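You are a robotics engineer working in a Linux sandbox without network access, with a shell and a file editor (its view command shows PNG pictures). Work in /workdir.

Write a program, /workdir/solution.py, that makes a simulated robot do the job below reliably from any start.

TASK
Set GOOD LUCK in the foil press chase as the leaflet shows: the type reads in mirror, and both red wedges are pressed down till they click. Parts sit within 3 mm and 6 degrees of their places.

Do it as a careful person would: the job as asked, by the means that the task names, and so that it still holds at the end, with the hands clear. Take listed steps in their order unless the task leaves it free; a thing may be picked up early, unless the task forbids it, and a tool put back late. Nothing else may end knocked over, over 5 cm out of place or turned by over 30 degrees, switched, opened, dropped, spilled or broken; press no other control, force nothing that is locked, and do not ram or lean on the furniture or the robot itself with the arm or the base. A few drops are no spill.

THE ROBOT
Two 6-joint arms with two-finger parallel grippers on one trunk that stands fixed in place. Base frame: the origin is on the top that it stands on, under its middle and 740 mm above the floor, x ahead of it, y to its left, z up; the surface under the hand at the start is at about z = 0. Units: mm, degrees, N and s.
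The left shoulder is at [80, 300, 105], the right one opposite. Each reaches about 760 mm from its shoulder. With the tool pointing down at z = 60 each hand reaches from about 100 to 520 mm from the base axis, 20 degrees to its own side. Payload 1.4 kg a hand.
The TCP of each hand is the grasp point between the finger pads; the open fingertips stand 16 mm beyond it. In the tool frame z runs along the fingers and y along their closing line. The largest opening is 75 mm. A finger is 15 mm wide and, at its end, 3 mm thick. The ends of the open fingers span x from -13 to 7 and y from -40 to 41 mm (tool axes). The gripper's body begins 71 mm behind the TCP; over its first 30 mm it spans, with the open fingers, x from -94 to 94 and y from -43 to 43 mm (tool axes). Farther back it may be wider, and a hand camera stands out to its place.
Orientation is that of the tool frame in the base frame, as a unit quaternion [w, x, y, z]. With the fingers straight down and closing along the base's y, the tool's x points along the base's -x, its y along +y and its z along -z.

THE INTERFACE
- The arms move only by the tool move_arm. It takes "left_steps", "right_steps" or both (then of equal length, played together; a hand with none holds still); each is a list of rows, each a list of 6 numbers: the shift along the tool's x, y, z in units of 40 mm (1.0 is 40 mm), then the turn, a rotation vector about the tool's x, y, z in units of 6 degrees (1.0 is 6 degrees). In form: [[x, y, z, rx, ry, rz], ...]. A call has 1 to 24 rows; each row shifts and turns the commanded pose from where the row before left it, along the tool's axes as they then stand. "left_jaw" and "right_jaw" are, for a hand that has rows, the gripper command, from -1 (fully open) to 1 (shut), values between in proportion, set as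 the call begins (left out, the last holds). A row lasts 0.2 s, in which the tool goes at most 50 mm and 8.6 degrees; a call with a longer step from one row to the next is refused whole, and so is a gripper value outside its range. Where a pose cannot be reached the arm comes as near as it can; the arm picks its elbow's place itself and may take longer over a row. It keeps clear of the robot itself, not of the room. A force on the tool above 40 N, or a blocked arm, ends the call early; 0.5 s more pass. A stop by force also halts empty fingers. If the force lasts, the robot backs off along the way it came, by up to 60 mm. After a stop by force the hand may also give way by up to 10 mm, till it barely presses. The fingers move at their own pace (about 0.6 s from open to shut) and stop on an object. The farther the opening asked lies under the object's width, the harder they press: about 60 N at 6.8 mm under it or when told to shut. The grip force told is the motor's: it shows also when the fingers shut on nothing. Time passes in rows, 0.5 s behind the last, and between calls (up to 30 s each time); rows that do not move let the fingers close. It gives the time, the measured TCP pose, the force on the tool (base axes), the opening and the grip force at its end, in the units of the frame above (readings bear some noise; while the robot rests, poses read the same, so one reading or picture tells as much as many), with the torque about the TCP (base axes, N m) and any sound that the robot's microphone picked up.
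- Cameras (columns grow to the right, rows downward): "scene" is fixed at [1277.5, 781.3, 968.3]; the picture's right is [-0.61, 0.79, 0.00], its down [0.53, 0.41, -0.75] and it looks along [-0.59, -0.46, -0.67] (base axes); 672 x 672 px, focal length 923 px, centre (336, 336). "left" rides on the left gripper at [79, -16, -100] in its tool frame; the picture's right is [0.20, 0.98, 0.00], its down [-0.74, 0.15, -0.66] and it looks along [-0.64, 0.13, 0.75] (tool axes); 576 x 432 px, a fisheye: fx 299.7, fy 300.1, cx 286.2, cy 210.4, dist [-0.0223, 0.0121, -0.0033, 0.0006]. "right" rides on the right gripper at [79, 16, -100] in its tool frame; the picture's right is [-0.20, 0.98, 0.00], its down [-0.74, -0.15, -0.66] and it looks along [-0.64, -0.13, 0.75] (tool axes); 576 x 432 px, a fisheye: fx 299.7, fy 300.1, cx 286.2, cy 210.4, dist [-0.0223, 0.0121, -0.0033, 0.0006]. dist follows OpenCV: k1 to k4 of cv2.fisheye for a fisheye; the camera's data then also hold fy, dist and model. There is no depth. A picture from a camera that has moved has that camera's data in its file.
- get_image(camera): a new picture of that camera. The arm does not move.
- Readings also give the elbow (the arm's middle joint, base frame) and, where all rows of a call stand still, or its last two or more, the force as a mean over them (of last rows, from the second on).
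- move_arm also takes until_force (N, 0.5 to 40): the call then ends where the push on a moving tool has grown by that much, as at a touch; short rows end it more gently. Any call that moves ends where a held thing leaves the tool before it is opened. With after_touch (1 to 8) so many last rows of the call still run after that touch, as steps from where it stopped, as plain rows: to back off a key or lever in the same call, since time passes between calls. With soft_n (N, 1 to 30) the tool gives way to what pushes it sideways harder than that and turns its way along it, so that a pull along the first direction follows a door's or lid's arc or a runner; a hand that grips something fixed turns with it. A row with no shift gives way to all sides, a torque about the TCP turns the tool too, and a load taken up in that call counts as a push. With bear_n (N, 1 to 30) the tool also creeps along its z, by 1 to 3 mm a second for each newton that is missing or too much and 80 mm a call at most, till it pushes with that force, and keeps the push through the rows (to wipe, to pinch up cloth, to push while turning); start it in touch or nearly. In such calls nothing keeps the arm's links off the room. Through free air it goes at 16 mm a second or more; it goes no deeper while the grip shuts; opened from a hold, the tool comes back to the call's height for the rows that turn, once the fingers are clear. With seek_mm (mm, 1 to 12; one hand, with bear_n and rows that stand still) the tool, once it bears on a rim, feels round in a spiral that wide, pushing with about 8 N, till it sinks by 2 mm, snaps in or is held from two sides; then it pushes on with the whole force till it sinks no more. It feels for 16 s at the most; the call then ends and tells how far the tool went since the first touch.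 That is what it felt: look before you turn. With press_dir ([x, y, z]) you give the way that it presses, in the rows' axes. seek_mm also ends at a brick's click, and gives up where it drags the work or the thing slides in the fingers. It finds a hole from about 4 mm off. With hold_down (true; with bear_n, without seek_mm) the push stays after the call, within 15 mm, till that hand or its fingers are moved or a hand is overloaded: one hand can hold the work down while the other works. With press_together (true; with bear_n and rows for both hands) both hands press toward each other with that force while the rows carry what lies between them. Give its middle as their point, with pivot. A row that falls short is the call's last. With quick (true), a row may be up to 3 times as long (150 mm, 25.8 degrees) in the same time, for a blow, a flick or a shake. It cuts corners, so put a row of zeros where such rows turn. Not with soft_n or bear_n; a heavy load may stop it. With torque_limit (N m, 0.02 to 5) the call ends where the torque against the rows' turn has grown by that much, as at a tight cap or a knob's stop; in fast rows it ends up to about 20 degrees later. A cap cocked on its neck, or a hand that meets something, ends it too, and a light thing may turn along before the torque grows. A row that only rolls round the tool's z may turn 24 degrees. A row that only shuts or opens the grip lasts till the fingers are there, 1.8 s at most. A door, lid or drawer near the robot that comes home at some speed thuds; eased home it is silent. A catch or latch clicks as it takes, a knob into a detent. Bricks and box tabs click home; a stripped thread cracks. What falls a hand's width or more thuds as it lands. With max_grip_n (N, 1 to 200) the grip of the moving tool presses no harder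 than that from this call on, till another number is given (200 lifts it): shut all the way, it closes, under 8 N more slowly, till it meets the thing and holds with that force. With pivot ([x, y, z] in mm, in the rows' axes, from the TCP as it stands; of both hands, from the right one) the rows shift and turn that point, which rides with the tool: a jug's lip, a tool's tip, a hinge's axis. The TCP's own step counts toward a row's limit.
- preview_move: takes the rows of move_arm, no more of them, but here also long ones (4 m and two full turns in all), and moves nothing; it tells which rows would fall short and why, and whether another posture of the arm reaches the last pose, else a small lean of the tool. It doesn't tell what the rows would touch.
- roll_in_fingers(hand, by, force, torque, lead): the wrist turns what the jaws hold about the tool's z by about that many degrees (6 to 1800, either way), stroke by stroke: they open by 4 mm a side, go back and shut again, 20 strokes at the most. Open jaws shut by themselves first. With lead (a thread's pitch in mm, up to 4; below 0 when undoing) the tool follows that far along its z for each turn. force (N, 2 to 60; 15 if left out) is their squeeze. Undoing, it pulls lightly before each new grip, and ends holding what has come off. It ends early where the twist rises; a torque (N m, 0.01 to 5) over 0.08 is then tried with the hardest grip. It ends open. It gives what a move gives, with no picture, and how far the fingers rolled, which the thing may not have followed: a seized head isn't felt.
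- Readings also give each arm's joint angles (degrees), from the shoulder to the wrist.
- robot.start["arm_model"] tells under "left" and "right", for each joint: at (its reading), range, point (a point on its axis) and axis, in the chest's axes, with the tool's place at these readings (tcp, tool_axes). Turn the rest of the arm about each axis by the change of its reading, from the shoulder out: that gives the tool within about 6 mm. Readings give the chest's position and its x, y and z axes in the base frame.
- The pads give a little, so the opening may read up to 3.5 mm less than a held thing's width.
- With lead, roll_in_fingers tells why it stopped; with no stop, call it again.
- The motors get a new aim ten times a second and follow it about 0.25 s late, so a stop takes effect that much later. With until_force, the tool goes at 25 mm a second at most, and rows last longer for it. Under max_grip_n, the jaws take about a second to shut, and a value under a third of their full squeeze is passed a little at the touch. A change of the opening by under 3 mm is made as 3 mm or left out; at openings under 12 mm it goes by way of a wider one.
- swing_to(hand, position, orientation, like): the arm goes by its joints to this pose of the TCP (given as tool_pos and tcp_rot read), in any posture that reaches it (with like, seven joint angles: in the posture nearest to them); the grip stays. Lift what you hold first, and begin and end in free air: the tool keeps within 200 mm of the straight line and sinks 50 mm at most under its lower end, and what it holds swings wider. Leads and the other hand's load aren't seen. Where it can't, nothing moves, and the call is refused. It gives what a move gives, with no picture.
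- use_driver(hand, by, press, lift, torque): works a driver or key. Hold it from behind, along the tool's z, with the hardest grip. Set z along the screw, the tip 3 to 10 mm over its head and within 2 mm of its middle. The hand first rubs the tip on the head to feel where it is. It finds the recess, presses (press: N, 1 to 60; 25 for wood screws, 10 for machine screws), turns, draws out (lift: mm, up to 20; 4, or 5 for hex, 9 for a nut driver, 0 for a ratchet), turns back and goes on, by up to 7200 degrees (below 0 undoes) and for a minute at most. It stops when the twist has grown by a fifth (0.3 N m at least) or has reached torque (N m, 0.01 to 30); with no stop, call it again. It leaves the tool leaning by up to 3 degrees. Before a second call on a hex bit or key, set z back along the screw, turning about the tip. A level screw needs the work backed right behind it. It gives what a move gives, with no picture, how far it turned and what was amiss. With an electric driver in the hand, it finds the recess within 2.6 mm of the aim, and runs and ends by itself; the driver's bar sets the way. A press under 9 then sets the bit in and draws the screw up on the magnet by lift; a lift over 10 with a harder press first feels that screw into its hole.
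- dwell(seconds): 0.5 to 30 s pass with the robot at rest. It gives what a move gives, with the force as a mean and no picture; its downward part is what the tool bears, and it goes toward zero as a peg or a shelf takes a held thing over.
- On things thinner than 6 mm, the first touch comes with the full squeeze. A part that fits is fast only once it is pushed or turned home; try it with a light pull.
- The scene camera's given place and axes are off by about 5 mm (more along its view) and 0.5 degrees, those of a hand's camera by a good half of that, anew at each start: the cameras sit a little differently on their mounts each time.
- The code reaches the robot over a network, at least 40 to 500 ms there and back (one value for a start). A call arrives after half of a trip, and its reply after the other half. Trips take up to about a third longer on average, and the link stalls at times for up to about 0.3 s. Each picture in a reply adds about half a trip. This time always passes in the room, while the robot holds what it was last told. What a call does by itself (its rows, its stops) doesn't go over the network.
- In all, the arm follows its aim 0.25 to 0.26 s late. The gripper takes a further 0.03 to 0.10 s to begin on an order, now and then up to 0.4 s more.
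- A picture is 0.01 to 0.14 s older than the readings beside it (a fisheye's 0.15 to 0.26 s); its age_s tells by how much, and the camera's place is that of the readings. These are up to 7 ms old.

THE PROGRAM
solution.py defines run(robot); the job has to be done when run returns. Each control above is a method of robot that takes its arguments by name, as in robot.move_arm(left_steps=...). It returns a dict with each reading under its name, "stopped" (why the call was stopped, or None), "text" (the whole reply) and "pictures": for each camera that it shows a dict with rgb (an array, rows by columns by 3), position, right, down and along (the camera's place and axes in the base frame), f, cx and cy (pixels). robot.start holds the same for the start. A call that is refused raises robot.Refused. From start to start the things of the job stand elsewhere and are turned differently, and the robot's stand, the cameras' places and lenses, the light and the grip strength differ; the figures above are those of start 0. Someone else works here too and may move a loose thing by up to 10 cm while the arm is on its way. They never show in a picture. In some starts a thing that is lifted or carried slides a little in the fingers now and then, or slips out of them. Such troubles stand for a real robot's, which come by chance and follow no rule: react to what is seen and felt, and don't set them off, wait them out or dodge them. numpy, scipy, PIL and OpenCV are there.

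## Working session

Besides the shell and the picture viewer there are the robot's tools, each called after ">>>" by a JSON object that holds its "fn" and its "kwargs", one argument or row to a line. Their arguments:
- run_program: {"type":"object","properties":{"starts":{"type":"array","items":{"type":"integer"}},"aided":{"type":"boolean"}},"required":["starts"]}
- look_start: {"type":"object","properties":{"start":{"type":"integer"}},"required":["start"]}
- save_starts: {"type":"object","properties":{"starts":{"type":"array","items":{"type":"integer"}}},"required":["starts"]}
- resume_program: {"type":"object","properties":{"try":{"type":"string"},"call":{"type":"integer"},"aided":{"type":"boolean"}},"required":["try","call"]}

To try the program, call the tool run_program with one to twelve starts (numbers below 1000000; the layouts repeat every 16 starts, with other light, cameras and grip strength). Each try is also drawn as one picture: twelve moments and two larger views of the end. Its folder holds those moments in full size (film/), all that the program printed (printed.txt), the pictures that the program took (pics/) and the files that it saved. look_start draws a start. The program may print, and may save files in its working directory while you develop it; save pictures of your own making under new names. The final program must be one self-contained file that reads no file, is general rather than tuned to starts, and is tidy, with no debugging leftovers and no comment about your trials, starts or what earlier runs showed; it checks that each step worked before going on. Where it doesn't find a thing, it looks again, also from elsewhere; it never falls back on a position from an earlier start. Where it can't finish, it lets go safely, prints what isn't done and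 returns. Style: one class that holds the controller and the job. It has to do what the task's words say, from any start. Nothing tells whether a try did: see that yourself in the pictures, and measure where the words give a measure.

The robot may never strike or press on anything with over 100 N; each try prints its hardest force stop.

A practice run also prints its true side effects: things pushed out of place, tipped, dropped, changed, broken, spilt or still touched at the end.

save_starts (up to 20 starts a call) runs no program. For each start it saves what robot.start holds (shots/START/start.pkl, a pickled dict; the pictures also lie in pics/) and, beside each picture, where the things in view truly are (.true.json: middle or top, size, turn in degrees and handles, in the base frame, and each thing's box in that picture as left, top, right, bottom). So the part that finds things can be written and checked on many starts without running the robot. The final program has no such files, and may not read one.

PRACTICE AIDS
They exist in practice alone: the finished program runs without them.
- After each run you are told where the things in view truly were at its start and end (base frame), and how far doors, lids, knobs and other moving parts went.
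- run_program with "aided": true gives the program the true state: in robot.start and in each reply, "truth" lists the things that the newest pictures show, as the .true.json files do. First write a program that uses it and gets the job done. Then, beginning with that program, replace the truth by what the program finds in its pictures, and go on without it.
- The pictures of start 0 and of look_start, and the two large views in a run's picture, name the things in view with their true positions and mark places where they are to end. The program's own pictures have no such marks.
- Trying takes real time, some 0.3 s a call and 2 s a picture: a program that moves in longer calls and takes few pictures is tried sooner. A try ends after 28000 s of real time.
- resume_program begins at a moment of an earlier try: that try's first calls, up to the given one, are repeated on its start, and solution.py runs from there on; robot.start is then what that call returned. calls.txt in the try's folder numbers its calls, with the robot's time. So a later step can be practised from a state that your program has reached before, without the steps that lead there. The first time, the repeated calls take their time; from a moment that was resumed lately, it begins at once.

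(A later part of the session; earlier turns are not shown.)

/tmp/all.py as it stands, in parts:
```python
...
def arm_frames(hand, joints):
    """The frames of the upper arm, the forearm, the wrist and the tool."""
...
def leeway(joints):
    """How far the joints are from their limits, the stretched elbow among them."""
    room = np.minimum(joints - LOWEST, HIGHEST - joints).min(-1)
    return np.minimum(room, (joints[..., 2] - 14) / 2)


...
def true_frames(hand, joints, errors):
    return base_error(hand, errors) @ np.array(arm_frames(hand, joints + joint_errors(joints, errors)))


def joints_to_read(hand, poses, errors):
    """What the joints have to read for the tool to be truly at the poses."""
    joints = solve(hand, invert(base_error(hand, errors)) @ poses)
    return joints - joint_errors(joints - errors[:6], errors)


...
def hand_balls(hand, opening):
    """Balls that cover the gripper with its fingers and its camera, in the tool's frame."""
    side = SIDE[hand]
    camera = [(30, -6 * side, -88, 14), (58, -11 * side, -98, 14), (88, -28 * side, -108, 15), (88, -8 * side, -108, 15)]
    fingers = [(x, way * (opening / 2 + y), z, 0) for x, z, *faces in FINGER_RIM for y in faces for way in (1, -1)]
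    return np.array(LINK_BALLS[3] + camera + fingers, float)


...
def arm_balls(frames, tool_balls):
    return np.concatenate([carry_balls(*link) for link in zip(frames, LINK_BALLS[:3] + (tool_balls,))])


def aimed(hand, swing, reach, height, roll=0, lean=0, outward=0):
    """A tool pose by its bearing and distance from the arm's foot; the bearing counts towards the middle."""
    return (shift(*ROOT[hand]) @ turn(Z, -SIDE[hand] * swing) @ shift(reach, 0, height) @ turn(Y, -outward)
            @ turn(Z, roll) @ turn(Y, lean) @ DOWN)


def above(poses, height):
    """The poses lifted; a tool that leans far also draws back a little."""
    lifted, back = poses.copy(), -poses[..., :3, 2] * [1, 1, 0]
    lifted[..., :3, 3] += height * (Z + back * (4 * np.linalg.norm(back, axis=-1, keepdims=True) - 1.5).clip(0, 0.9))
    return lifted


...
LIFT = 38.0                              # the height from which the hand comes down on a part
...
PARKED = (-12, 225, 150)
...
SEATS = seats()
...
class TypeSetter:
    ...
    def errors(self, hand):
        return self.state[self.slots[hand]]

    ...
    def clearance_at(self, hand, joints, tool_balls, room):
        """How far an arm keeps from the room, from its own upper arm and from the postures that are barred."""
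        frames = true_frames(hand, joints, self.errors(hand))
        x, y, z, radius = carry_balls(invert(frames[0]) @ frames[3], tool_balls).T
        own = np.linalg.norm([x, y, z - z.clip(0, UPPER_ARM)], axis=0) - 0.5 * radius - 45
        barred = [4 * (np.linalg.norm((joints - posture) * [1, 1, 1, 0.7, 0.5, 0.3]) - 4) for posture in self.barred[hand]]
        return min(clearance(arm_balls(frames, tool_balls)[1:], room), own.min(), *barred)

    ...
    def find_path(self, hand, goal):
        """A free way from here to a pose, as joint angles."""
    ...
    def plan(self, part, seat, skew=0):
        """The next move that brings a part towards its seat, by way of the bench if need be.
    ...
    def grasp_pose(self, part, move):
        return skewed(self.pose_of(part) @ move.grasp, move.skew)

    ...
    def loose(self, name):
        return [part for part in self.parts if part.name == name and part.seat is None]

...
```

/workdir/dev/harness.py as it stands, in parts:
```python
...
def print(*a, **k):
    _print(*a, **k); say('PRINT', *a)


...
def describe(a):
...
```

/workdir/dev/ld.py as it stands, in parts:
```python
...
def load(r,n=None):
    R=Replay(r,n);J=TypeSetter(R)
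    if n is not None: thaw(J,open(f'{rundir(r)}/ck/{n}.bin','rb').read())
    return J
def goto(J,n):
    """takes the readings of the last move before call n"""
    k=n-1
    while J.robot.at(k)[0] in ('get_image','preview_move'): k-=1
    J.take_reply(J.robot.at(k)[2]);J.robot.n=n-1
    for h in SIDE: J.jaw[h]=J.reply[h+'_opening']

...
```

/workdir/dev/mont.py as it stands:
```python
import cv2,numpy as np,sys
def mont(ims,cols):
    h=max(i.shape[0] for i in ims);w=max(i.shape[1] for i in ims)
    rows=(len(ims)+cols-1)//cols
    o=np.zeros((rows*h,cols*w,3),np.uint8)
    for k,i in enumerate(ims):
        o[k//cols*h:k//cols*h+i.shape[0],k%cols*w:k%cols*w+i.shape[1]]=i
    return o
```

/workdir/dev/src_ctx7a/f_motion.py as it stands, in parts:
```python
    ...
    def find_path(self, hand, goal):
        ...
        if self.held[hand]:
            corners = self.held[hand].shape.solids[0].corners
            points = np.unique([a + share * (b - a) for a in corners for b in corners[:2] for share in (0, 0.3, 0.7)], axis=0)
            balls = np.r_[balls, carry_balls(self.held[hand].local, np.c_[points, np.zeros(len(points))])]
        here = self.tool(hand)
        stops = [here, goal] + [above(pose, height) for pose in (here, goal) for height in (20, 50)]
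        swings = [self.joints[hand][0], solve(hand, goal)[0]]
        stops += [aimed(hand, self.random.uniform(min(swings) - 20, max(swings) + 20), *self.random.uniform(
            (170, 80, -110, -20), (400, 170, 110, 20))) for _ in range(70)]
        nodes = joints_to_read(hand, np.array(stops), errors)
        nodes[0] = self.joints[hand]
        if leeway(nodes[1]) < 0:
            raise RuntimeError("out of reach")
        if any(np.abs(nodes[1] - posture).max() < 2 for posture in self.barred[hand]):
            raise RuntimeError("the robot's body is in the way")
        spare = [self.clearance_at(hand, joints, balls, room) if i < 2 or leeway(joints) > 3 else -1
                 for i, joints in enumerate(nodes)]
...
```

```bash
cd /workdir && cat src/a_geom.py src/b_arm.py
```

```text
"""Sets GOOD LUCK in the foil press chase.

Lengths are in mm and angles in degrees; a pose is a 4 x 4 matrix. The chase's frame lies on the
table under its middle, x towards the spacers' end and y away from the label. A part's frame lies
in the middle of its foot, with the axes that it has when it sits in the chase.
"""
import re
from functools import cache
from itertools import product
from types import SimpleNamespace as Record

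import cv2
import numpy as np
from scipy.sparse import csr_matrix
from scipy.sparse.csgraph import dijkstra
from scipy.spatial import ConvexHull
from scipy.spatial.transform import Rotation

# ---------------------------------------------------------------- poses

X, Y, Z = np.eye(3)


def shift(x=0.0, y=0.0, z=0.0):
    pose = np.eye(4)
    pose[:3, 3] = x, y, z
    return pose


def twist(vector):
    """The pose of a shift (first three numbers) and a rotation vector (last three)."""
    pose = shift(*vector[:3])
    pose[:3, :3] = cv2.Rodrigues(np.radians(np.asarray(vector[3:], float)))[0]
    return pose


def untwist(pose):
    return np.r_[pose[:3, 3], Rotation.from_matrix(pose[:3, :3]).as_rotvec(degrees=True)]


def turn(axis, angle):
    return twist(np.r_[0, 0, 0, axis * angle])


def euler(axes, angles):
    """The poses of one or many sets of Euler angles."""
    poses = np.tile(np.eye(4), angles.shape[:-1] + (1, 1))
    poses[..., :3, :3] = Rotation.from_euler(axes, angles, degrees=True).as_matrix()
    return poses


def invert(pose):
    back = np.eye(4)
    back[:3, :3] = pose[:3, :3].T
    back[:3, 3] = -pose[:3, :3].T @ pose[:3, 3]
    return back


def carry(pose, points):
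    return np.asarray(points, float) @ pose[:3, :3].T + pose[:3, 3]


def about(point, pose):
    """The motion `pose`, made about `point` instead of the origin."""
    return shift(*point) @ pose @ shift(*-np.asarray(point, float))


def unit(vectors):
    return vectors / (np.linalg.norm(vectors, axis=-1, keepdims=True) + 1e-12)


def heading(vector):
    return np.degrees(np.arctan2(vector[1], vector[0]))


def gap(first, second):
    """Distance and angle between two poses."""
    step = untwist(invert(first) @ second)
    return np.linalg.norm(step[:3]), np.linalg.norm(step[3:])


def slopes(function, at, step=1e-3):
    """Value and Jacobian of a function."""
    value = function(at)
    return value, np.stack([(function(at + step * way) - value) / step for way in np.eye(len(at))], -1)

# ---------------------------------------------------------------- arms

SIDE = {"left": 1, "right": -1}
OTHER = {"left": "right", "right": "left"}
ROOT = {hand: np.array([60.0, 300 * side, 0]) for hand, side in SIDE.items()}
LOWEST = np.array([-148, -88, 2, -88, 2, -118])
HIGHEST = np.array([173, 118, 175, 88, 178, 118])
STIFFNESS = np.array([80, 80, 80, 10, 10, 10])           # N m to the radian
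UPPER_ARM, FOREARM, WRIST, HAND = 264.0, (245.0, 0, 60.0), 74.0, (44.0, 0, 166.25)
DOWN = np.diag([-1.0, 1, -1, 1])
TIP = 15.3                               # the fingertips' distance beyond the TCP
WIDEST = 75.0
MOUNT = {"left": twist([78.8, -16.45, -99.95, -34.3, -27.97, 74.73]),
         "right": twist([78.8, 16.45, -99.95, -29.5, -36.3, 96.82])}


def arm_frames(hand, joints):
    """The frames of the upper arm, the forearm, the wrist and the tool."""
    side = SIDE[hand]
    upper = shift(*ROOT[hand]) @ turn(Z, -side * joints[0]) @ shift(20, 0, 105) @ turn(Y, joints[1])
    fore = upper @ shift(z=UPPER_ARM) @ turn(Y, joints[2] - 90)
    wrist = fore @ shift(*FOREARM) @ turn(Y, joints[3] - 90)
    tool = wrist @ shift(z=-WRIST) @ turn(X, side * (joints[4] - 90)) @ turn(Z, side * joints[5]) @ DOWN
    return upper, fore, wrist, tool @ shift(*HAND)


def solve(hand, poses):
    """The joint angles for one pose or many, whatever their limits; too far off, the elbow overstretches."""
    side, axes = SIDE[hand], poses[..., :3, :3] * [-1, 1, -1]
    x, y, z = np.moveaxis(poses[..., :3, 3] - poses[..., :3, :3] @ HAND - ROOT[hand] - 105 * Z, -1, 0)
    swing = np.arctan2(y, x)
    cos, sin = np.cos(swing)[..., None], np.sin(swing)[..., None]
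    outward, sideways = cos * axes[..., 0, :] + sin * axes[..., 1, :], cos * axes[..., 1, :] - sin * axes[..., 0, :]
    pitch = np.arctan2(outward[..., 2], axes[..., 2, 2])
    out, up = np.hypot(x, y) - 20 + WRIST * np.sin(pitch), z + WRIST * np.cos(pitch)
    fore = np.linalg.norm(FOREARM)
    stretch = (out ** 2 + up ** 2 - UPPER_ARM ** 2 - fore ** 2) / (2 * UPPER_ARM * fore)
    bend = np.arccos(stretch.clip(-1, 1)) - 4.5 * (stretch - 1).clip(0)
    shoulder = np.arctan2(out, up) - np.arctan2(fore * np.sin(bend), UPPER_ARM + fore * np.cos(bend))
    elbow = bend + np.arctan2(FOREARM[2], FOREARM[0])
    return np.degrees(np.stack([-side * swing, shoulder, elbow, pitch - shoulder - elbow + np.pi,
                                np.pi / 2 - side * np.arcsin(sideways[..., 2].clip(-1, 1)),
                                side * np.arctan2(sideways[..., 0], sideways[..., 1])], -1))


def leeway(joints):
    """How far the joints are from their limits, the stretched elbow among them."""
    room = np.minimum(joints - LOWEST, HIGHEST - joints).min(-1)
    return np.minimum(room, (joints[..., 2] - 14) / 2)


def pushing(hand, joints, force):
    """The joint angles to aim at so that the soft arm, held at these, pushes with this force."""
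    levers = slopes(lambda at: carry(arm_frames(hand, at)[3], TIP * Z), joints)[1]
    aim = joints + np.degrees(np.degrees(force @ levers) / 1000 / STIFFNESS)
    while force.any() and leeway(aim) < min(1, leeway(joints) - 0.1):
        aim = joints + 0.8 * (aim - joints)
    return aim


def is_cramped(hand, joints):
    """Whether the hand is near its own shoulder, the trunk or the other arm."""
    x, y, _ = arm_frames(hand, joints)[3][:3, 3]
    return joints[2] > 120 or np.hypot(x, y) < 240 or SIDE[hand] * y < -130


def rows_between(poses):
    """The robot's rows that lead from each pose to the next."""
    return [(untwist(invert(a) @ b) / [40, 40, 40, 6, 6, 6]).tolist() for a, b in zip(poses, poses[1:])]


# What the readings leave out, and its likely size: the joints' offsets, their play, the base's
# shift and tilt, and the give of four joints under the arm's weight.
ERROR_MEANS = np.r_[[0] * 18, 0.2, 0.1, 1.6, -0.7]
ERROR_SIZES = np.r_[1, 1, 1, 2.5, 2.5, 3, [0.12] * 6, 20, 20, 20, 0.8, 0.8, 0.3, 0.4, 0.4, 0.7, 0.5]
PLAY, BASE, GIVE = slice(6, 12), slice(12, 18), slice(18, 22)


def joint_errors(joints, errors):
    slants = np.stack([joints[..., 1], joints[..., 1:3].sum(-1), joints[..., 1:4].sum(-1), joints[..., 4] - 90], -1)
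    give = np.zeros(joints.shape)
    give[..., 1:5] = errors[GIVE] * np.sin(np.radians(slants))
    return errors[:6] + errors[PLAY] + give


def base_error(hand, errors):
    return about(ROOT[hand], twist(errors[BASE]))


def true_frames(hand, joints, errors):
    return base_error(hand, errors) @ np.array(arm_frames(hand, joints + joint_errors(joints, errors)))


def joints_to_read(hand, poses, errors):
    """What the joints have to read for the tool to be truly at the poses."""
    joints = solve(hand, invert(base_error(hand, errors)) @ poses)
    return joints - joint_errors(joints - errors[:6], errors)


# Balls (x, y, z, radius) that cover the upper arm, the forearm, the wrist and the gripper's body.
LINK_BALLS = ([(0, 0, z, 44) for z in (80, 160, 220)],
              [(0, 0, 0, 50), (20, 0, 45, 50)] + [(x, 0, 60, 42) for x in (75, 120, 165, 205)],
              [(0, 0, 0, 48), (40, 0, -35, 42), (0, 0, -74, 46), (55, 0, -74, 45)],
              [(x, y, -71, 16) for x in (-90, -68, -46, -24, -3) for y in (-32, 0, 32)]
              + [(-44, 0, -100, 38), (-44, 0, -130, 38)])
# A finger's rim: tool x and z, and how far its inner and outer faces lie behind the pad.
FINGER_RIM = np.array([(6, -45, 2, 22), (6, -26, 1.5, 14), (6, -11.6, 1.1, 7.6), (6, -3, 0.7, 6.2), (6, 6, 0.4, 4.6),
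                       (6, TIP, 0, 2.9), (-0.8, TIP, 0, 2.9), (-7.5, TIP, 0, 2.9), (-12, 9.5, 0.2, 3.9),
                       (-16.5, 3.5, 0.5, 5), (-22, -3, 0.7, 6.2), (-31, -11.6, 1.1, 7.6), (-41, -21, 1.5, 12),
                       (-51, -28, 1.7, 15), (-62, -35, 2, 18), (-81, -44, 2, 22), (-95, -50, 2, 22)])


def hand_balls(hand, opening):
    """Balls that cover the gripper with its fingers and its camera, in the tool's frame."""
    side = SIDE[hand]
    camera = [(30, -6 * side, -88, 14), (58, -11 * side, -98, 14), (88, -28 * side, -108, 15), (88, -8 * side, -108, 15)]
    fingers = [(x, way * (opening / 2 + y), z, 0) for x, z, *faces in FINGER_RIM for y in faces for way in (1, -1)]
    return np.array(LINK_BALLS[3] + camera + fingers, float)


def carry_balls(pose, balls):
    balls = np.asarray(balls, float)
    return np.c_[carry(pose, balls[:, :3]), balls[:, 3]]


def arm_balls(frames, tool_balls):
    return np.concatenate([carry_balls(*link) for link in zip(frames, LINK_BALLS[:3] + (tool_balls,))])


def aimed(hand, swing, reach, height, roll=0, lean=0, outward=0):
    """A tool pose by its bearing and distance from the arm's foot; the bearing counts towards the middle."""
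    return (shift(*ROOT[hand]) @ turn(Z, -SIDE[hand] * swing) @ shift(reach, 0, height) @ turn(Y, -outward)
            @ turn(Z, roll) @ turn(Y, lean) @ DOWN)


def above(poses, height):
    """The poses lifted; a tool that leans far also draws back a little."""
    lifted, back = poses.copy(), -poses[..., :3, 2] * [1, 1, 0]
    lifted[..., :3, 3] += height * (Z + back * (4 * np.linalg.norm(back, axis=-1, keepdims=True) - 1.5).clip(0, 0.9))
    return lifted


def clearance(balls, room):
    """How far balls stay outside the margins of the solids and the other arm in a room."""
    depths = (room.planes[..., :3] @ balls[:, :3].T + room.planes[..., 3:]).max(1) - balls[:, 3]
    apart = np.linalg.norm(balls[:, None, :3] - room.balls[:, :3], axis=-1) - balls[:, 3:] - room.balls[:, 3]
    return min(depths.min(), apart.min())
```

```bash
cd /workdir && cat dev/py dev/ld.py | head -70; ls runs/035_start75/ck; grep -n "LEAFLET =\|^PARKED\|^STANDS\|^LIFT\|^BENCH\|^GAPE\|^DRAG" -A3 src/*.py | head -60; tail -22 runs/035_start75/trace.txt | cut -c1-150
```

```text
#!/bin/bash
# runs a script with ld.py loaded, output capped
f=$1; shift; (echo "exec(open('/workdir/dev/ld.py').read())"; cat $f) > /tmp/_run_$$.py
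python /tmp/_run_$$.py "$@" > /tmp/_out_$$.txt 2> /tmp/_err_$$.txt; cut -c1-${W:-200} /tmp/_out_$$.txt | ${T:-head} -n ${N:-60}; tail -n 6 /tmp/_err_$$.txt | cut -c1-200; rm -f /tmp/_run_$$.py /tmp/_out_$$.txt /tmp/_err_$$.txt
import sys,glob,pickle,time
sys.path.insert(0,'/workdir/dev')
from mont import mont
open('/tmp/all.py','w').write(''.join(open(f).read() for f in sorted(glob.glob('/workdir/src/[a-z]_*.py'))));exec(compile(open('/tmp/all.py').read(),'/tmp/all.py','exec'))
_src=dict(globals())
exec(compile(open('/workdir/dev/harness.py').read(),'/workdir/dev/harness.py','exec'))
TRACE_FILE='/dev/stdout';DBG='/tmp/dbg'
print=_print
def say(*a,**k): print(*a)
def checkpoint(J): pass
def rundir(r): return sorted(glob.glob(f'/workdir/runs/{r}*'))[-1]
def unstrip(r):
    r=dict(r);r['pictures']={c:{**p,'rgb':cv2.imdecode(p['rgb'],1)} for c,p in r.get('pictures',{}).items()};return r
class Replay:
    class Refused(Exception): pass
    def __init__(s,r,n=None):
        s.log=pickle.load(open(rundir(r)+'/log.pkl','rb'));s.start=unstrip(s.log[0][2])
        cks=[int(f.split('/')[-1][:-4]) for f in glob.glob(rundir(r)+'/ck/*.bin')]
        src=open(rundir(r)+'/solution.py').read()
        s.base=int(src.split('STATE_CALL=')[-1]) if 'STATE_CALL=' in src else 0
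        s.n=s.base if n is None else n
    def at(s,n): return s.log[n-s.base]
    def __getattr__(s,name):
        def call(**k):
            s.n+=1;nm,kk,r=s.at(s.n)
            assert nm==name,(s.n,nm,name)
            return unstrip(r)
        return call
def load(r,n=None):
    R=Replay(r,n);J=TypeSetter(R)
    if n is not None: thaw(J,open(f'{rundir(r)}/ck/{n}.bin','rb').read())
    return J
def goto(J,n):
    """takes the readings of the last move before call n"""
    k=n-1
    while J.robot.at(k)[0] in ('get_image','preview_move'): k-=1
    J.take_reply(J.robot.at(k)[2]);J.robot.n=n-1
    for h in SIDE: J.jaw[h]=J.reply[h+'_opening']

def looks(r):
    """yields (n, J, hand, args) with J as it was before each look"""
    global SAVE_LOOKS
    SAVE_LOOKS=False
    R=Replay(r);J=TypeSetter(R)
    for n,(blob,hand,a) in pickle.load(open(rundir(r)+'/looks.pkl','rb')).items():
        thaw(J,blob);R.n=n-1;R.log[n-R.base]
        yield n,J,hand,[(J.parts[x[0]] if x else None) if isinstance(x,list) else x for x in a]
110.bin
16.bin
195.bin
src/c_shapes.py:187:CHASE, LEAFLET = chase_shape(), leaflet_shape()
src/c_shapes.py-188-LABEL = [box(-35, 35, -50, -38.8, RIM - 0.1, RIM + 0.2)]
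src/c_shapes.py-189-POLE = [box(-46, 46, -46, 46, 0, 95), box(-160, 28, -28, 28, 0, 600)]
src/c_shapes.py-190-PLATES = [box(24, 96, 199 * side, 401 * side, 0, 4) for side in SIDE.values()]
--
src/c_shapes.py:251:LIFT = 38.0                              # the height from which the hand comes down on a part
src/c_shapes.py:252:GAPE, RELEASE = 14.0, 7.0                # how much wider than a part the fingers open, on the bench and in the chase
src/c_shapes.py:253:DRAG = 70.0                              # how far a part is drawn over the bench in one stroke
src/c_shapes.py-254-PRESS = 33                               # the force, in N, at which pressing on a wedge is given up
src/c_shapes.py-255-TWO_WAY = ("O", "bar", "spacer", "wedge")        # parts that may sit either way round
src/c_shapes.py-256-
--
src/c_shapes.py:342:PARKED = (-12, 225, 150)
src/c_shapes.py:343:BENCH = np.array([(x, y, 12) for x in range(30, 860, 25) for y in range(-575, 576, 25)
src/c_shapes.py-344-                  if np.hypot(x - 60, abs(y) - 300) < 780], float)
src/c_shapes.py-345-ROLLS = (-90, -45, 0, 45, 90)
src/c_shapes.py:346:STANDS = [*product(range(-30, 91, 15), (220, 300, 380, 460), (90, 130), ROLLS, (-20, 0, 25)),
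src/c_shapes.py-347-          *product(range(-30, 61, 15), (540, 610), (140,), ROLLS, (0,), (30, 45))]
src/c_shapes.py-348-
src/c_shapes.py-349-
PRINT Stopped: the spacer: no free way
[200] 283s > let_go
[200] 283s > recover
PRINT Not done: spacer, G, O, O, D, L, U, C, K, wedge, wedge
    K bench 0 [ 416.6 -268.3   10.9] 81.5
    U bench 0 [ 481.4 -266.8   10.9] 45.3
    L bench 0 [ 304.  -205.2   10.9] 13.3
    O bench 0 [392.2 -19.6  10.9] -51.0
    O bench 0 [338.8 -10.5  10.9] 92.3
    wedge bench 1 [ 561.3 -121.7    7. ] 125.5
    wedge bench 1 [542.3 -21.4   7. ] -80.8
    D bench 0 [ 612.9 -205.    10.9] -55.6
    T bench 0 [622.1 -93.   10.9] -4.7
    E bench 0 [ 241.7 -151.8   10.9] -0.2
    G bench 0 [ 195.2 -145.3   10.9] -106.3
    C bench 0 [166.9   0.2  10.9] -120.1
    spacer chase 0 [452.5 -95.3  16.2] 179.7
    bar chase 0 [ 401.1 -117.5   10.8] -0.6
    spacer bench 1 [ 183.4 -199.2    6. ] 87.9
    chase [ 401.44 -117.18   -0.14] leaflet [487.9   72.15   8.08]
    left [ 0.   -0.01 -0.01 -0.   -0.    0.    0.   -0.   -0.   -0.   -0.    0.    0.21 -0.01  0.69 -0.   -0.01 -0.    0.2   0.1   1.6  -0.7 ]
    right [-0.32  0.84  0.14  1.81 -0.85  1.43 -0.04 -0.01  0.02  0.05  0.01 -0.01 10.96 -4.65 -1.16 -0.24 -1.18 -0.02  0.3   0.16  0.83 -0.41]
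```

```bash
cd /workdir && cat src/c_shapes.py
```

```text
# ---------------------------------------------------------------- shapes

# Colour channels; an edge is brighter in its channel on its left.
LIGHT = np.array([1, 1, 1]) / 3
WARM = np.array([0.7, 0, -0.7])
RED = np.array([0.7, -0.7, 0])
NONE = np.zeros(3)
ANY = np.full(3, 9.0)                    # stands for a step of any colour
GOLD = np.array([1, 0, -0.6])

RIM, FLOOR = 16.0, 6.0                   # heights of the chase's top and of its pocket's floor
OUTER, POCKET, NOTCH = (82.5, 54.0), (58.3, 35.0), (64.7, 9.2)       # half sizes
ROW = 22.0                               # a row's distance from the chase's middle
DEPTH = 25.0                             # of every part, across its row
BRASS, BODY, FACE = 20.6, 21.8, 23.0     # heights of a type block's brass, of its shoulder and of its letter
STROKE = 3.6


def arc(x, y, half_width, half_height, start, end):
    angles = np.radians(np.linspace(start, end, int(abs(end - start) / 15) + 1))
    return list(np.c_[x + half_width * np.cos(angles), y + half_height * np.sin(angles)])


# Each type block's width, and the middle lines of its mirrored letter.
TYPE = {
    "G": (21.7, [arc(0, 0, 7.35, 6.95, 132, -180), [(-9, -0.6), (-0.7, -0.6)]]),
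    "O": (22.6, [arc(0, 0, 7.55, 7, 0, 360)]),
    "D": (20.6, [[(8.8, 7)] + arc(0.4, 0, 7, 7, 90, 270) + [(8.8, -7)], [(7, 8.8), (7, -8.8)]]),
    "L": (19.5, [[(6.1, 8.8), (6.1, -8.8)], [(7.9, -7), (-7.7, -7)]]),
    "U": (22.6, [[(-7.8, 8.8)] + arc(0, -0.85, 7.8, 6.15, 180, 360) + [(7.8, 8.8)]]),
    "C": (21.4, [arc(-0.9, 0, 7.25, 6.95, 136, -136)]),
    "K": (23.8, [[(8.5, 8.8), (8.5, -8.8)], [(8.5, -3), (-7.3, 8.7)], [(2.1, 0.9), (-7.3, -8.7)]]),
    "E": (19.7, [[(6.5, 8.8), (6.5, -8.8)], [(8.3, 7), (-8.1, 7)], [(8.3, 0), (-6.5, 0)], [(8.3, -7), (-8.1, -7)]]),
    "T": (21.7, [[(-8.75, 7), (8.75, 7)], [(0, 8.8), (0, -8.8)]]),
}


def edge(start, end, left, right, outline=NONE, crease=NONE, spacing=2.5, margin=1.2, most=99):
    """Samples of an edge. Each row: point, direction, the normals of the faces to its left and
    right, and the channel in which it shows with one of them in sight and with both."""
    start, end = np.array(start, float), np.array(end, float)
    length = np.linalg.norm(end - start)
    count = int(np.clip(round((length - 2 * margin) / spacing), 1, most))
    way = (end - start) / length
    spots = margin + (np.arange(count) + 0.5) / count * (length - 2 * margin)
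    return [(start + spot * way, way, left, right, outline, crease) for spot in spots]


def ring(corners):
    return zip(corners, list(corners[1:]) + [corners[0]])


def rectangle(left, right, near, far, z):
    return [(left, near, z), (right, near, z), (right, far, z), (left, far, z)]


def decal(corners, channel):
    return [row for start, end in ring(corners) for row in edge(start, end, Z, Z, crease=channel)]


def solid(corners):
    """A convex body: its corners, and the planes that bound it."""
    corners = np.array(corners, float)
    return Record(corners=corners, planes=np.unique(ConvexHull(corners).equations.round(6), axis=0))


def box(left, right, near, far, bottom, top):
    return solid(rectangle(left, right, near, far, bottom) + rectangle(left, right, near, far, top))


def part_shape(kind, levels, outline, crease=NONE, extra=(), spacing=2.5):
    """A convex part from its level sections (width, depth, height), the lowest first."""
    rings = np.array([rectangle(-width / 2, width / 2, -depth / 2, depth / 2, z) for width, depth, z in levels])
    sides = unit(np.cross(np.roll(rings[1:], -1, 1) - rings[1:], rings[1:] - rings[:-1]))
    faces, rows = [[-Z] * 4, *sides, [Z] * 4], list(extra)
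    for i, k in product(range(len(rings)), range(4)):
        lines = [(rings[i, k], rings[i, (k + 1) % 4], faces[i + 1][k], faces[i][k])]
        lines += [(rings[i - 1, k], rings[i, k], faces[i][k - 1], faces[i][k])] * (i > 0)
        for line in lines:
            rows += edge(*line, outline, crease, spacing, most=16)
    corners = rings.reshape(-1, 3)
    size = np.ptp(corners, axis=0)
    return Record(edges=np.array(rows, float), toppled=np.array(rows, float), solids=[solid(corners)], size=size,
                  middle=size[2] / 2 * Z, kind=kind)


def block(width, depth, height):
    return [(width, depth, 0), (width, depth, height)]


def stroke_distance(points, strokes):
    """How far points lie from the middle lines of a letter; the lines end square."""
    nearest = np.full(len(points), np.inf)
    for stroke in strokes:
        for start, end in zip(np.array(stroke[:-1]), np.array(stroke[1:])):
            way, length = unit(end - start), np.linalg.norm(end - start)
            along = (points - start) @ way
            across = np.abs((points - start) @ [-way[1], way[0]])
            nearest = np.minimum(nearest, np.where(np.abs(along - length / 2) < length / 2 + 0.3, across, np.inf))
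    return nearest


def letter_edges(strokes):
    rows = []
    for stroke in strokes:
        line = [np.r_[point, FACE] for point in stroke]
        for run in (line, line[::-1]):
            for start, end in zip(run, run[1:]):
                out = np.cross(unit(end - start), Z) * STROKE / 2
                rows += edge(start + out, end + out, Z, Z, crease=LIGHT, spacing=2, margin=0)
            rows += edge(end + out, end - out, Z, Z, crease=LIGHT)
    rows = np.array(rows, float)
    beside = rows[:, 0] + 0.8 * np.cross(rows[:, 1], Z)
    return rows[stroke_distance(beside[:, :2], strokes) > STROKE / 2 + 0.4]


def type_shape(width, strokes):
    """A type block. Toppled, it shows the bright brass that lies under its dark shoulder."""
    shape = part_shape("type", block(width, DEPTH + 0.3, BODY), WARM, extra=letter_edges(strokes))
    shape.toppled = part_shape("type", block(width, DEPTH, BRASS), WARM, ANY, letter_edges(strokes)).edges
    return shape


def chase_shape():
    (ox, oy), (px, py), (nx, ny) = OUTER, POCKET, NOTCH
    half = [(px, -py), (px, -ny), (nx, -ny), (nx, ny), (px, ny), (px, py)]
    pocket = [(x, y, RIM) for x, y in half + [(-x, -y) for x, y in half]][::-1]
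    rows = decal(rectangle(-35, 35, -50, -38.8, RIM + 0.2), LIGHT)
    for y in (ROW, -ROW):
        rows += decal([(-73.9, y - 6.1, RIM + 0.2), (-62.8, y, RIM + 0.2), (-73.9, y + 6.1, RIM + 0.2)], RED)
    for corners, outline in ((rectangle(-ox, ox, -oy, oy, RIM), RED), (pocket, LIGHT)):
        for start, end in ring(np.array(corners)):
            rows += edge(start, end, Z, np.cross(unit(end - start), Z), outline, LIGHT, spacing=3)
    solids = [box(-ox, ox, -oy, oy, 0, FLOOR - 2)]
    for side in (1, -1):
        solids += [box(-ox, ox, side * py, side * oy, 0, RIM), box(side * nx, side * ox, -oy, oy, 0, RIM),
                   box(side * px, side * ox, ny, oy, 0, RIM), box(side * px, side * ox, -ny, -oy, 0, RIM),
                   box(side * ox, side * 106, -12, 12, 0, 7)]
    pairs = [((x, y * (oy - 9), RIM), (x, y * (oy + 16), 8), 8 * RED) for x in range(-72, 73, 24) for y in (1, -1)]
    pairs += [((x * (ox - 10), y, RIM), (x * (ox + 16), y, 8), 8 * RED) for y in (-44, -26, 26, 44) for x in (1, -1)]
    pairs += [((x, -44.5, RIM), (x, 44.5, RIM), 2.5 * LIGHT) for x in range(-27, 28, 9)]
    return Record(edges=np.array(rows, float), solids=solids, middle=RIM * Z, kind="chase", pairs=np.array(pairs),
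                  grain=(9, 10))


def leaflet_shape():
    """The stand with the leaflet; its frame lies in the middle of the front edge, y to the back."""
    face = turn(X, 60)
    sheet = carry(face, rectangle(-210, 210, 0, 301.5, 0))
    panels = [carry(face, np.c_[corners, np.zeros(4)]) for corners in (
        [(72, 29), (180, 29), (180, 100), (72, 100)], [(-85.5, 48), (20.5, 28.5), (35, 93.5), (-71, 112)],
        [(-191, 187), (-121, 175), (-111.5, 218), (-181, 230)])]
    rows = [row for corners, channel in [(sheet, LIGHT)] + [(panel, -LIGHT) for panel in panels]
            for start, end in ring(corners)
            for row in edge(start, end, face[:3, 2], face[:3, 2], crease=channel, spacing=12, margin=6)]
    pairs = [(carry(face, (x, 18, 0)), (x, -22, 0), 8 * RED) for x in range(-190, 191, 38)]
    for panel in panels:
        middle = panel.mean(0)
        for out in [(start + end) / 2 - middle for start, end in ring(panel)]:
            pairs += [(middle + out + 14 * unit(out), middle + out - 12 * unit(out), 2.5 * LIGHT)]
    return Record(edges=np.array(rows, float), solids=[solid(np.r_[sheet, rectangle(-210, 210, 0, 195, 0)[2:]])],
                  middle=sheet.mean(0) / 2, kind="leaflet", pairs=np.array(pairs), grain=(12, 5))


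# A finger's outline in its own camera: tool x, distance from the pad, tool z.
FINGER = np.array([(6.1, 21.46, -45), (6.07, 7.54, -11.62), (6.02, 2.81, 15.26), (6.02, -0.1, 15.26),
                   (-7.55, -0.1, 15.26), (-49.9, 2.02, -35)])


def fingers_shape(opening):
    rows, solids = [], []
    for side in (1, -1):
        place = lambda points: (np.array(points, float) + [0, opening / 2, 0]) * [1, side, 1]
        line = place(FINGER)[::side]
        for start, end in zip(line, line[1:]):
            rows += edge(start, end, X, X, crease=-LIGHT, margin=min(3, np.linalg.norm(end - start) / 8))
        solids.append(solid(place(list(FINGER[1:5]) + [(6, 1.2, -11.6), (-31, 1.2, -11.6), (-31, 7.5, -11.6),
                                                       (-7.5, 2.8, TIP)])))
        solids.append(solid(place([FINGER[1], (6, 1.2, -11.6), (-31, 1.2, -11.6), (-31, 7.5, -11.6)]
                                  + [(x, y, z) for x, z in ((7, -46), (7, -60), (-70, -46), (-70, -60))
                                     for y in (2, 23)])))
    solids.append(box(-105, 9, -48, 48, -110, -54))
    return Record(edges=np.array(rows, float), solids=solids, middle=TIP * Z, kind="fingers")


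CHASE, LEAFLET = chase_shape(), leaflet_shape()
LABEL = [box(-35, 35, -50, -38.8, RIM - 0.1, RIM + 0.2)]
POLE = [box(-46, 46, -46, 46, 0, 95), box(-160, 28, -28, 28, 0, 600)]
PLATES = [box(24, 96, 199 * side, 401 * side, 0, 4) for side in SIDE.values()]
TURRETS = [solid([carry(shift(*root + 3 * X) @ turn(Z, angle), (46, 19, z)) for angle in range(0, 360, 45) for z in (0, 140)])
           for root in ROOT.values()]
SHAPES = {name: type_shape(*TYPE[name]) for name in TYPE}
SHAPES["block"] = part_shape("type", block(22, DEPTH, BODY), WARM)
SHAPES["spacer"] = part_shape("spacer", block(12, DEPTH, 19), ANY, ANY, spacing=2)
SHAPES["spacer"].edges[:, 0] = (SHAPES["spacer"].edges[:, 0] - 9.5 * Z) * [0.98, 0.99, 0.935] + 9.5 * Z    # bevelled
SHAPES["bar"] = part_shape("bar", block(129, 18, 10), RED - LIGHT, spacing=1.5)
SHAPES["wedge"] = part_shape("wedge", [(9.5, 23.2, 0), (13.9, DEPTH, 7), (13.9, DEPTH, 20.4)], RED, ANY)


def letter_pattern(strokes):
    across, down = np.meshgrid(np.arange(-13, 14) * GRAIN, np.arange(-14, 15) * GRAIN)
    ink = (STROKE / 2 - stroke_distance(np.c_[across.ravel(), down.ravel()], strokes)) / GRAIN + 0.5
    return cv2.GaussianBlur(np.float32(ink.clip(0, 1).reshape(across.shape)), (0, 0), 0.7)


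GRAIN = 0.8                              # mm to a pixel of the letters' patterns
PATTERNS = {name: letter_pattern(strokes) for name, (_, strokes) in TYPE.items()}
# The ways in which a part can lie; the first is upright.
FACES = [np.eye(4), turn(Y, 90), turn(Y, -90), turn(X, 90), turn(X, -90), turn(X, 180)]


def lying(shape, face, place):
    """The pose of a thing that lies on the bench on this face, at this x, y and heading."""
    if shape.kind in ("chase", "leaflet"):
        return shift(*place[:2]) @ turn(Z, place[2])
    height = np.abs(FACES[face][2, :3]) @ shape.size / 2
    return shift(*place[:2], height) @ turn(Z, place[2]) @ FACES[face] @ shift(*-shape.middle)


def is_upright(pose):
    return pose[2, 2] > 0.75


def tipped(shape, pose, axis, angle):
    """A part's pose turned about a level axis, so that it stands on its lowest edge."""
    pose = about(carry(pose, shape.middle), turn(axis, angle)) @ pose
    return shift(z=-carry(pose, shape.solids[0].corners)[:, 2].min()) @ pose


def distance(points, others):
    """How far points keep from solids, each group given with its pose; below zero, they are in one."""
    return min((carry(invert(pose), points) @ body.planes[:, :3].T + body.planes[:, 3]).max(1).min()
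               for pose, solids in others for body in solids)


def place_of(shape, pose):
    """The face, and the x, y and heading, that come nearest to a pose."""
    face = int(np.argmax([pose[2, :3] @ turned[2, :3] for turned in FACES]))
    spot = pose[:3, 3] if shape.kind in ("chase", "leaflet") else carry(pose, shape.middle)
    return face, np.r_[spot[:2], heading((pose @ FACES[face].T)[:, 0])]


def is_level(shape, pose):
    """Whether a part at this pose lies flat on one of its faces."""
    return gap(pose, lying(shape, *place_of(shape, pose)))[1] < 8


PAD = TIP - 4                            # where the pads bear, along the tool's z
PAD_POINTS = np.array([(x, 0, z) for x in np.linspace(-7, 5.5, 6) for z in TIP - np.linspace(0.5, 9.5, 6)])
LIFT = 38.0                              # the height from which the hand comes down on a part
GAPE, RELEASE = 14.0, 7.0                # how much wider than a part the fingers open, on the bench and in the chase
DRAG = 70.0                              # how far a part is drawn over the bench in one stroke
PRESS = 33                               # the force, in N, at which pressing on a wedge is given up
TWO_WAY = ("O", "bar", "spacer", "wedge")        # parts that may sit either way round


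def overhang(shape, tools, way):
    """How far the fingers at these poses in a part's frame stand out over its neighbour on one side."""
    rim = np.array([(x, 0, TIP - back) for back in np.arange(0, 25, 0.5) for x in (7, -9 - 0.8 * back)])
    x, _, z = np.moveaxis(rim @ np.swapaxes(tools[..., :3, :3], -1, -2) + tools[..., None, :3, 3], -1, 0)
    return np.where(z < FACE + 0.5, way * x, 0).max(-1) - shape.size[0] / 2


@cache
def list_grasps(name):
    """The ways to hold a part, the best first: the tool's poses in its frame, its width between the
    pads, a cost, and whether the hold serves on each of its faces and for seating it."""
    shape = SHAPES[name]
    holds = []
    for across, axes in enumerate([np.eye(4), turn(Z, 90), turn(X, 90)][:1 if name == "bar" else 3]):
        length, width, height = np.abs(shape.size @ axes[:3, :3])
        alongs = (0, 20, 40, 58) if name == "bar" else (0, 5) if across else (0, 3, 5, 6.3, 7.5)
        ups = (1.3, 3) if name == "bar" else (0, height / 2 - 6, 6 - height / 2, height / 2 - 3, 3 - height / 2)
        ups += (height / 2 - 2,) * (name == "wedge" and not across)
        for along, up, flip, lean in product({way * a for a in alongs for way in (1, -1)}, ups, (0, 180),
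                                             range(-180, 180, 5)):
            pose = shift(along, 0, up) @ turn(Z, flip) @ turn(Y, lean) @ DOWN @ shift(z=-PAD)
            x, _, z = carry(pose, PAD_POINTS).T
            bite = np.mean((np.abs(x) < length / 2) & (np.abs(z) < height / 2))
            if bite > 0.4:
                holds.append((3 * (1 - bite) + 5 * abs(along) / length + across, shift(*shape.middle) @ axes @ pose,
                              width, not across and abs(lean) <= (30 if name == "wedge" else 25) and abs(along) < 30))
    costs, poses, widths, seating = map(np.array, zip(*sorted(holds, key=lambda hold: hold[0])))
    balls, on_face = hand_balls("left", 40), []
    for face in range(len(FACES)):
        tools = lying(shape, face, (0, 0, 0)) @ poses
        lowest = (tools[:, 2, :3] @ balls[:, :3].T + tools[:, 2, 3:] - balls[:, 3]).min(1)
        on_face.append((lowest > 1.55) & (np.abs(tools[:, 2, 1]) < 0.1))
    allowed = {"type": 0, "wedge": -1.0}.get(shape.kind, np.inf)
    seating = [seating & (overhang(shape, poses, way) < allowed) for way in (1, -1)]
    return Record(poses=poses, widths=widths, costs=costs, on_face=np.array(on_face), seating=seating)


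def make_nips(shape, face, draws):
    """Holds with the very fingertips, canted and askew, from rows of seven numbers between -1 and 1.

    Such a hold can draw a part along; its fault tells by how much it misses the part or meets the bench."""
    size = np.abs(FACES[face][:3, :3]) @ shape.size
    across = np.where(size[:2].max() > 30, size[1] > 30, draws[:, 0] > 0).astype(int)
    length, width = size[across], size[1 - across]
    skews, cant, lean = (draws[:, 4:] * [35, 35, 55]).T
    poses = euler("ZXY", np.c_[180 * (draws[:, 1] > 0), cant, lean]) @ DOWN @ shift(z=-PAD)
    poses[:, 0, 3] += draws[:, 2] * (length / 2 + 3)
    poses[:, 2, 3] += (draws[:, 3] + 1) * size[2] / 2
    pads = (PAD_POINTS @ poses[:, :3, :3].transpose(0, 2, 1) + poses[:, None, :3, 3]
            + np.multiply.outer((0.5, -0.5), width[:, None] * poses[:, :3, 1])[:, :, None])
    inside = np.minimum(length[:, None] / 2 - np.abs(pads[..., 0]), size[2] - pads[..., 2])
    bite = np.sort(inside)[..., -4].min(0)
    balls = hand_balls("left", size[:2].min() + GAPE)
    lowest = (poses[:, 2, :3] @ balls[:, :3].T + poses[:, 2, 3:] - balls[:, 3]).min(1)
    return Record(poses=invert(lying(shape, face, (0, 0, 0))) @ euler("Z", 90 * across[:, None]) @ poses,
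                  widths=width, skews=skews, faults=(2 - bite).clip(0) + (1.5 - lowest).clip(0),
                  costs=(skews / 25) ** 2 + (cant / 15) ** 2 + (lean / 40) ** 2 - bite.clip(0, 6) / 2)


def skewed(tools, angles):
    """Tool poses turned about the upright through their pads."""
    turned = euler("Z", np.asarray(angles)[..., None]) @ tools
    turned[..., :3, 3] = (tools @ [0, 0, PAD, 1])[..., :3] - PAD * turned[..., :3, 2]
    return turned


def cheapest_chain(costs, goals, fits):
    """The cheapest way from row 0 to a goal row, by turns along a row and a column: (row, column) pairs that fit."""
    rows, columns = np.nonzero(np.isfinite(costs))
    graph = csr_matrix((costs[rows, columns], (rows, len(costs) + columns)), (sum(costs.shape),) * 2)
    for _ in range(400):
        before = dijkstra(graph, False, list(goals), True, limit=1000, min_only=True)[1]
        chain = [0]
        while before[chain[-1]] >= 0:
            chain.append(before[chain[-1]])
        links = [(min(pair), max(pair) - len(costs)) for pair in zip(chain, chain[1:])]
        faults = [link for link in links if not fits(*link)]
        if not faults:
            return links
        for row, column in faults:
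            graph[row, len(costs) + column] = 2000
    return []


PARKED = (-12, 225, 150)
BENCH = np.array([(x, y, 12) for x in range(30, 860, 25) for y in range(-575, 576, 25)
                  if np.hypot(x - 60, abs(y) - 300) < 780], float)
ROLLS = (-90, -45, 0, 45, 90)
STANDS = [*product(range(-30, 91, 15), (220, 300, 380, 460), (90, 130), ROLLS, (-20, 0, 25)),
          *product(range(-30, 61, 15), (540, 610), (140,), ROLLS, (0,), (30, 45))]


def seats():
    """The parts in the leaflet's order, each with its place in the chase."""
    places = [("bar", shift(z=FLOOR))] + [("spacer", shift(POCKET[0] - 6, y, FLOOR)) for y in (ROW, -ROW)]
    for word, y in (("GOOD", ROW), ("LUCK", -ROW)):
        end = POCKET[0] - 12
        for name in word:
            places.append((name, shift(end - TYPE[name][0] / 2, y, FLOOR)))
            end -= TYPE[name][0] + 0.3
    return places + [("wedge", shift(7.3 - POCKET[0], y, FLOOR)) for y in (ROW, -ROW)]


SEATS = seats()
NAMES = [name for name, _ in SEATS]
```

```bash
cd /workdir && cat > dev/t_way.py <<'EOF'
J=load('035_start75',195);goto(J,196)
part=J.loose('spacer')[0];seat=SEATS[2][1]
J.joints['right']=joints_to_read('right',aimed('right',*PARKED),J.errors('right'))
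m=J.plan(part,seat,0)
g=above(J.grasp_pose(part,m),LIFT);h=m.hand
print(describe(m),g[:3,3],joints_to_read(h,g,J.errors(h)),J.joints[h],J.jaw)
room=J.room(h);balls=hand_balls(h,J.jaw[h])
for name,j in (('start',J.joints[h]),('goal',joints_to_read(h,g,J.errors(h))),('g20',joints_to_read(h,above(g,20),J.errors(h))),('g50',joints_to_read(h,above(g,50),J.errors(h)))):
    fr=true_frames(h,j,J.errors(h));b=arm_balls(fr,balls)[1:]
    depths=(room.planes[..., :3] @ b[:, :3].T + room.planes[..., 3:]).max(1) - b[:, 3]
    apart = np.linalg.norm(b[:, None, :3] - room.balls[:, :3], axis=-1) - b[:, 3:] - room.balls[:, 3]
    print(name,J.clearance_at(h,j,balls,room),np.unravel_index(depths.argmin(),depths.shape),depths.min(),apart.min(),leeway(j),len(room.planes))
for k in range(3):
    try: print(len(J.find_path(h,g)))
    except RuntimeError as e: print(e)
EOF
dev/py dev/t_way.py
```

```text
[195] 278s > plan <spacer> [ 52.3 -22.    6. ]h0 0
[195] < plan <left lean -40 seats False n 2 skew 0 goal [280. -50.]> cpu 2.7
<left lean -40 seats False n 2 skew 0 goal [280. -50.]> [ 184.94 -157.85   54.26] [ 70.31  17.71 112.46   0.64  73.26 -14.43] [-12.09  -0.49  99.67  80.95  89.9   -0.16] {'left': 75.0, 'right': 32.1}
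start 55.191755004815434 (np.int64(2), np.int64(99)) 55.191755004815434 495.557640741446 7.049989274116697 37
goal 15.460952225536051 (np.int64(19), np.int64(55)) 15.460952225536051 79.40100823784815 49.2292017008567 37
g20 35.46122618434305 (np.int64(19), np.int64(55)) 35.46122618434305 90.54755200567902 49.56994241374862 37
g50 47.660644349543134 (np.int64(5), np.int64(5)) 47.660644349543134 112.47116334201692 49.59492978342625 37
no free way
no free way
no free way
```

```bash
cd /workdir && cat > dev/t_way2.py <<'EOF'
J=load('035_start75',195);goto(J,196)
part=J.loose('spacer')[0];seat=SEATS[2][1]
J.joints['right']=joints_to_read('right',aimed('right',*PARKED),J.errors('right'))
m=J.plan(part,seat,0)
g=above(J.grasp_pose(part,m),LIFT);h=m.hand
src=open('/workdir/src/f_motion.py').read()
import textwrap
for lo,hi in (("(170, 80, -110, -20)","(400, 170, 110, 20)"),("(130, 80, -110, -20)","(250, 170, 110, 20)"),("(150, 150, -110, -20)","(300, 300, 110, 20)")):
    s=src.replace("(170, 80, -110, -20), (400, 170, 110, 20)",lo+", "+hi)
    d={};exec("class A:\n"+s,globals(),d)
    for k in range(3):
        t=time.time()
        try:
            p=d['A'].find_path(J,h,g);print(lo,hi,len(p),round(time.time()-t,1),[arm_frames(h,j)[3][:3,3].round().tolist() for j in p[::4]])
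        except RuntimeError as e: print(lo,hi,e,round(time.time()-t,1))
EOF
dev/py dev/t_way2.py
```

```text
[195] 278s > plan <spacer> [ 52.3 -22.    6. ]h0 0
[195] < plan <left lean -40 seats False n 2 skew 0 goal [280. -50.]> cpu 2.6
(170, 80, -110, -20) (400, 170, 110, 20) no free way 0.3
(170, 80, -110, -20) (400, 170, 110, 20) no free way 0.7
(170, 80, -110, -20) (400, 170, 110, 20) no free way 0.4
(130, 80, -110, -20) (250, 170, 110, 20) no free way 0.5
(130, 80, -110, -20) (250, 170, 110, 20) no free way 0.4
(130, 80, -110, -20) (250, 170, 110, 20) no free way 0.6
(150, 150, -110, -20) (300, 300, 110, 20) no free way 0.1
(150, 150, -110, -20) (300, 300, 110, 20) no free way 0.1
(150, 150, -110, -20) (300, 300, 110, 20) no free way 0.1
```

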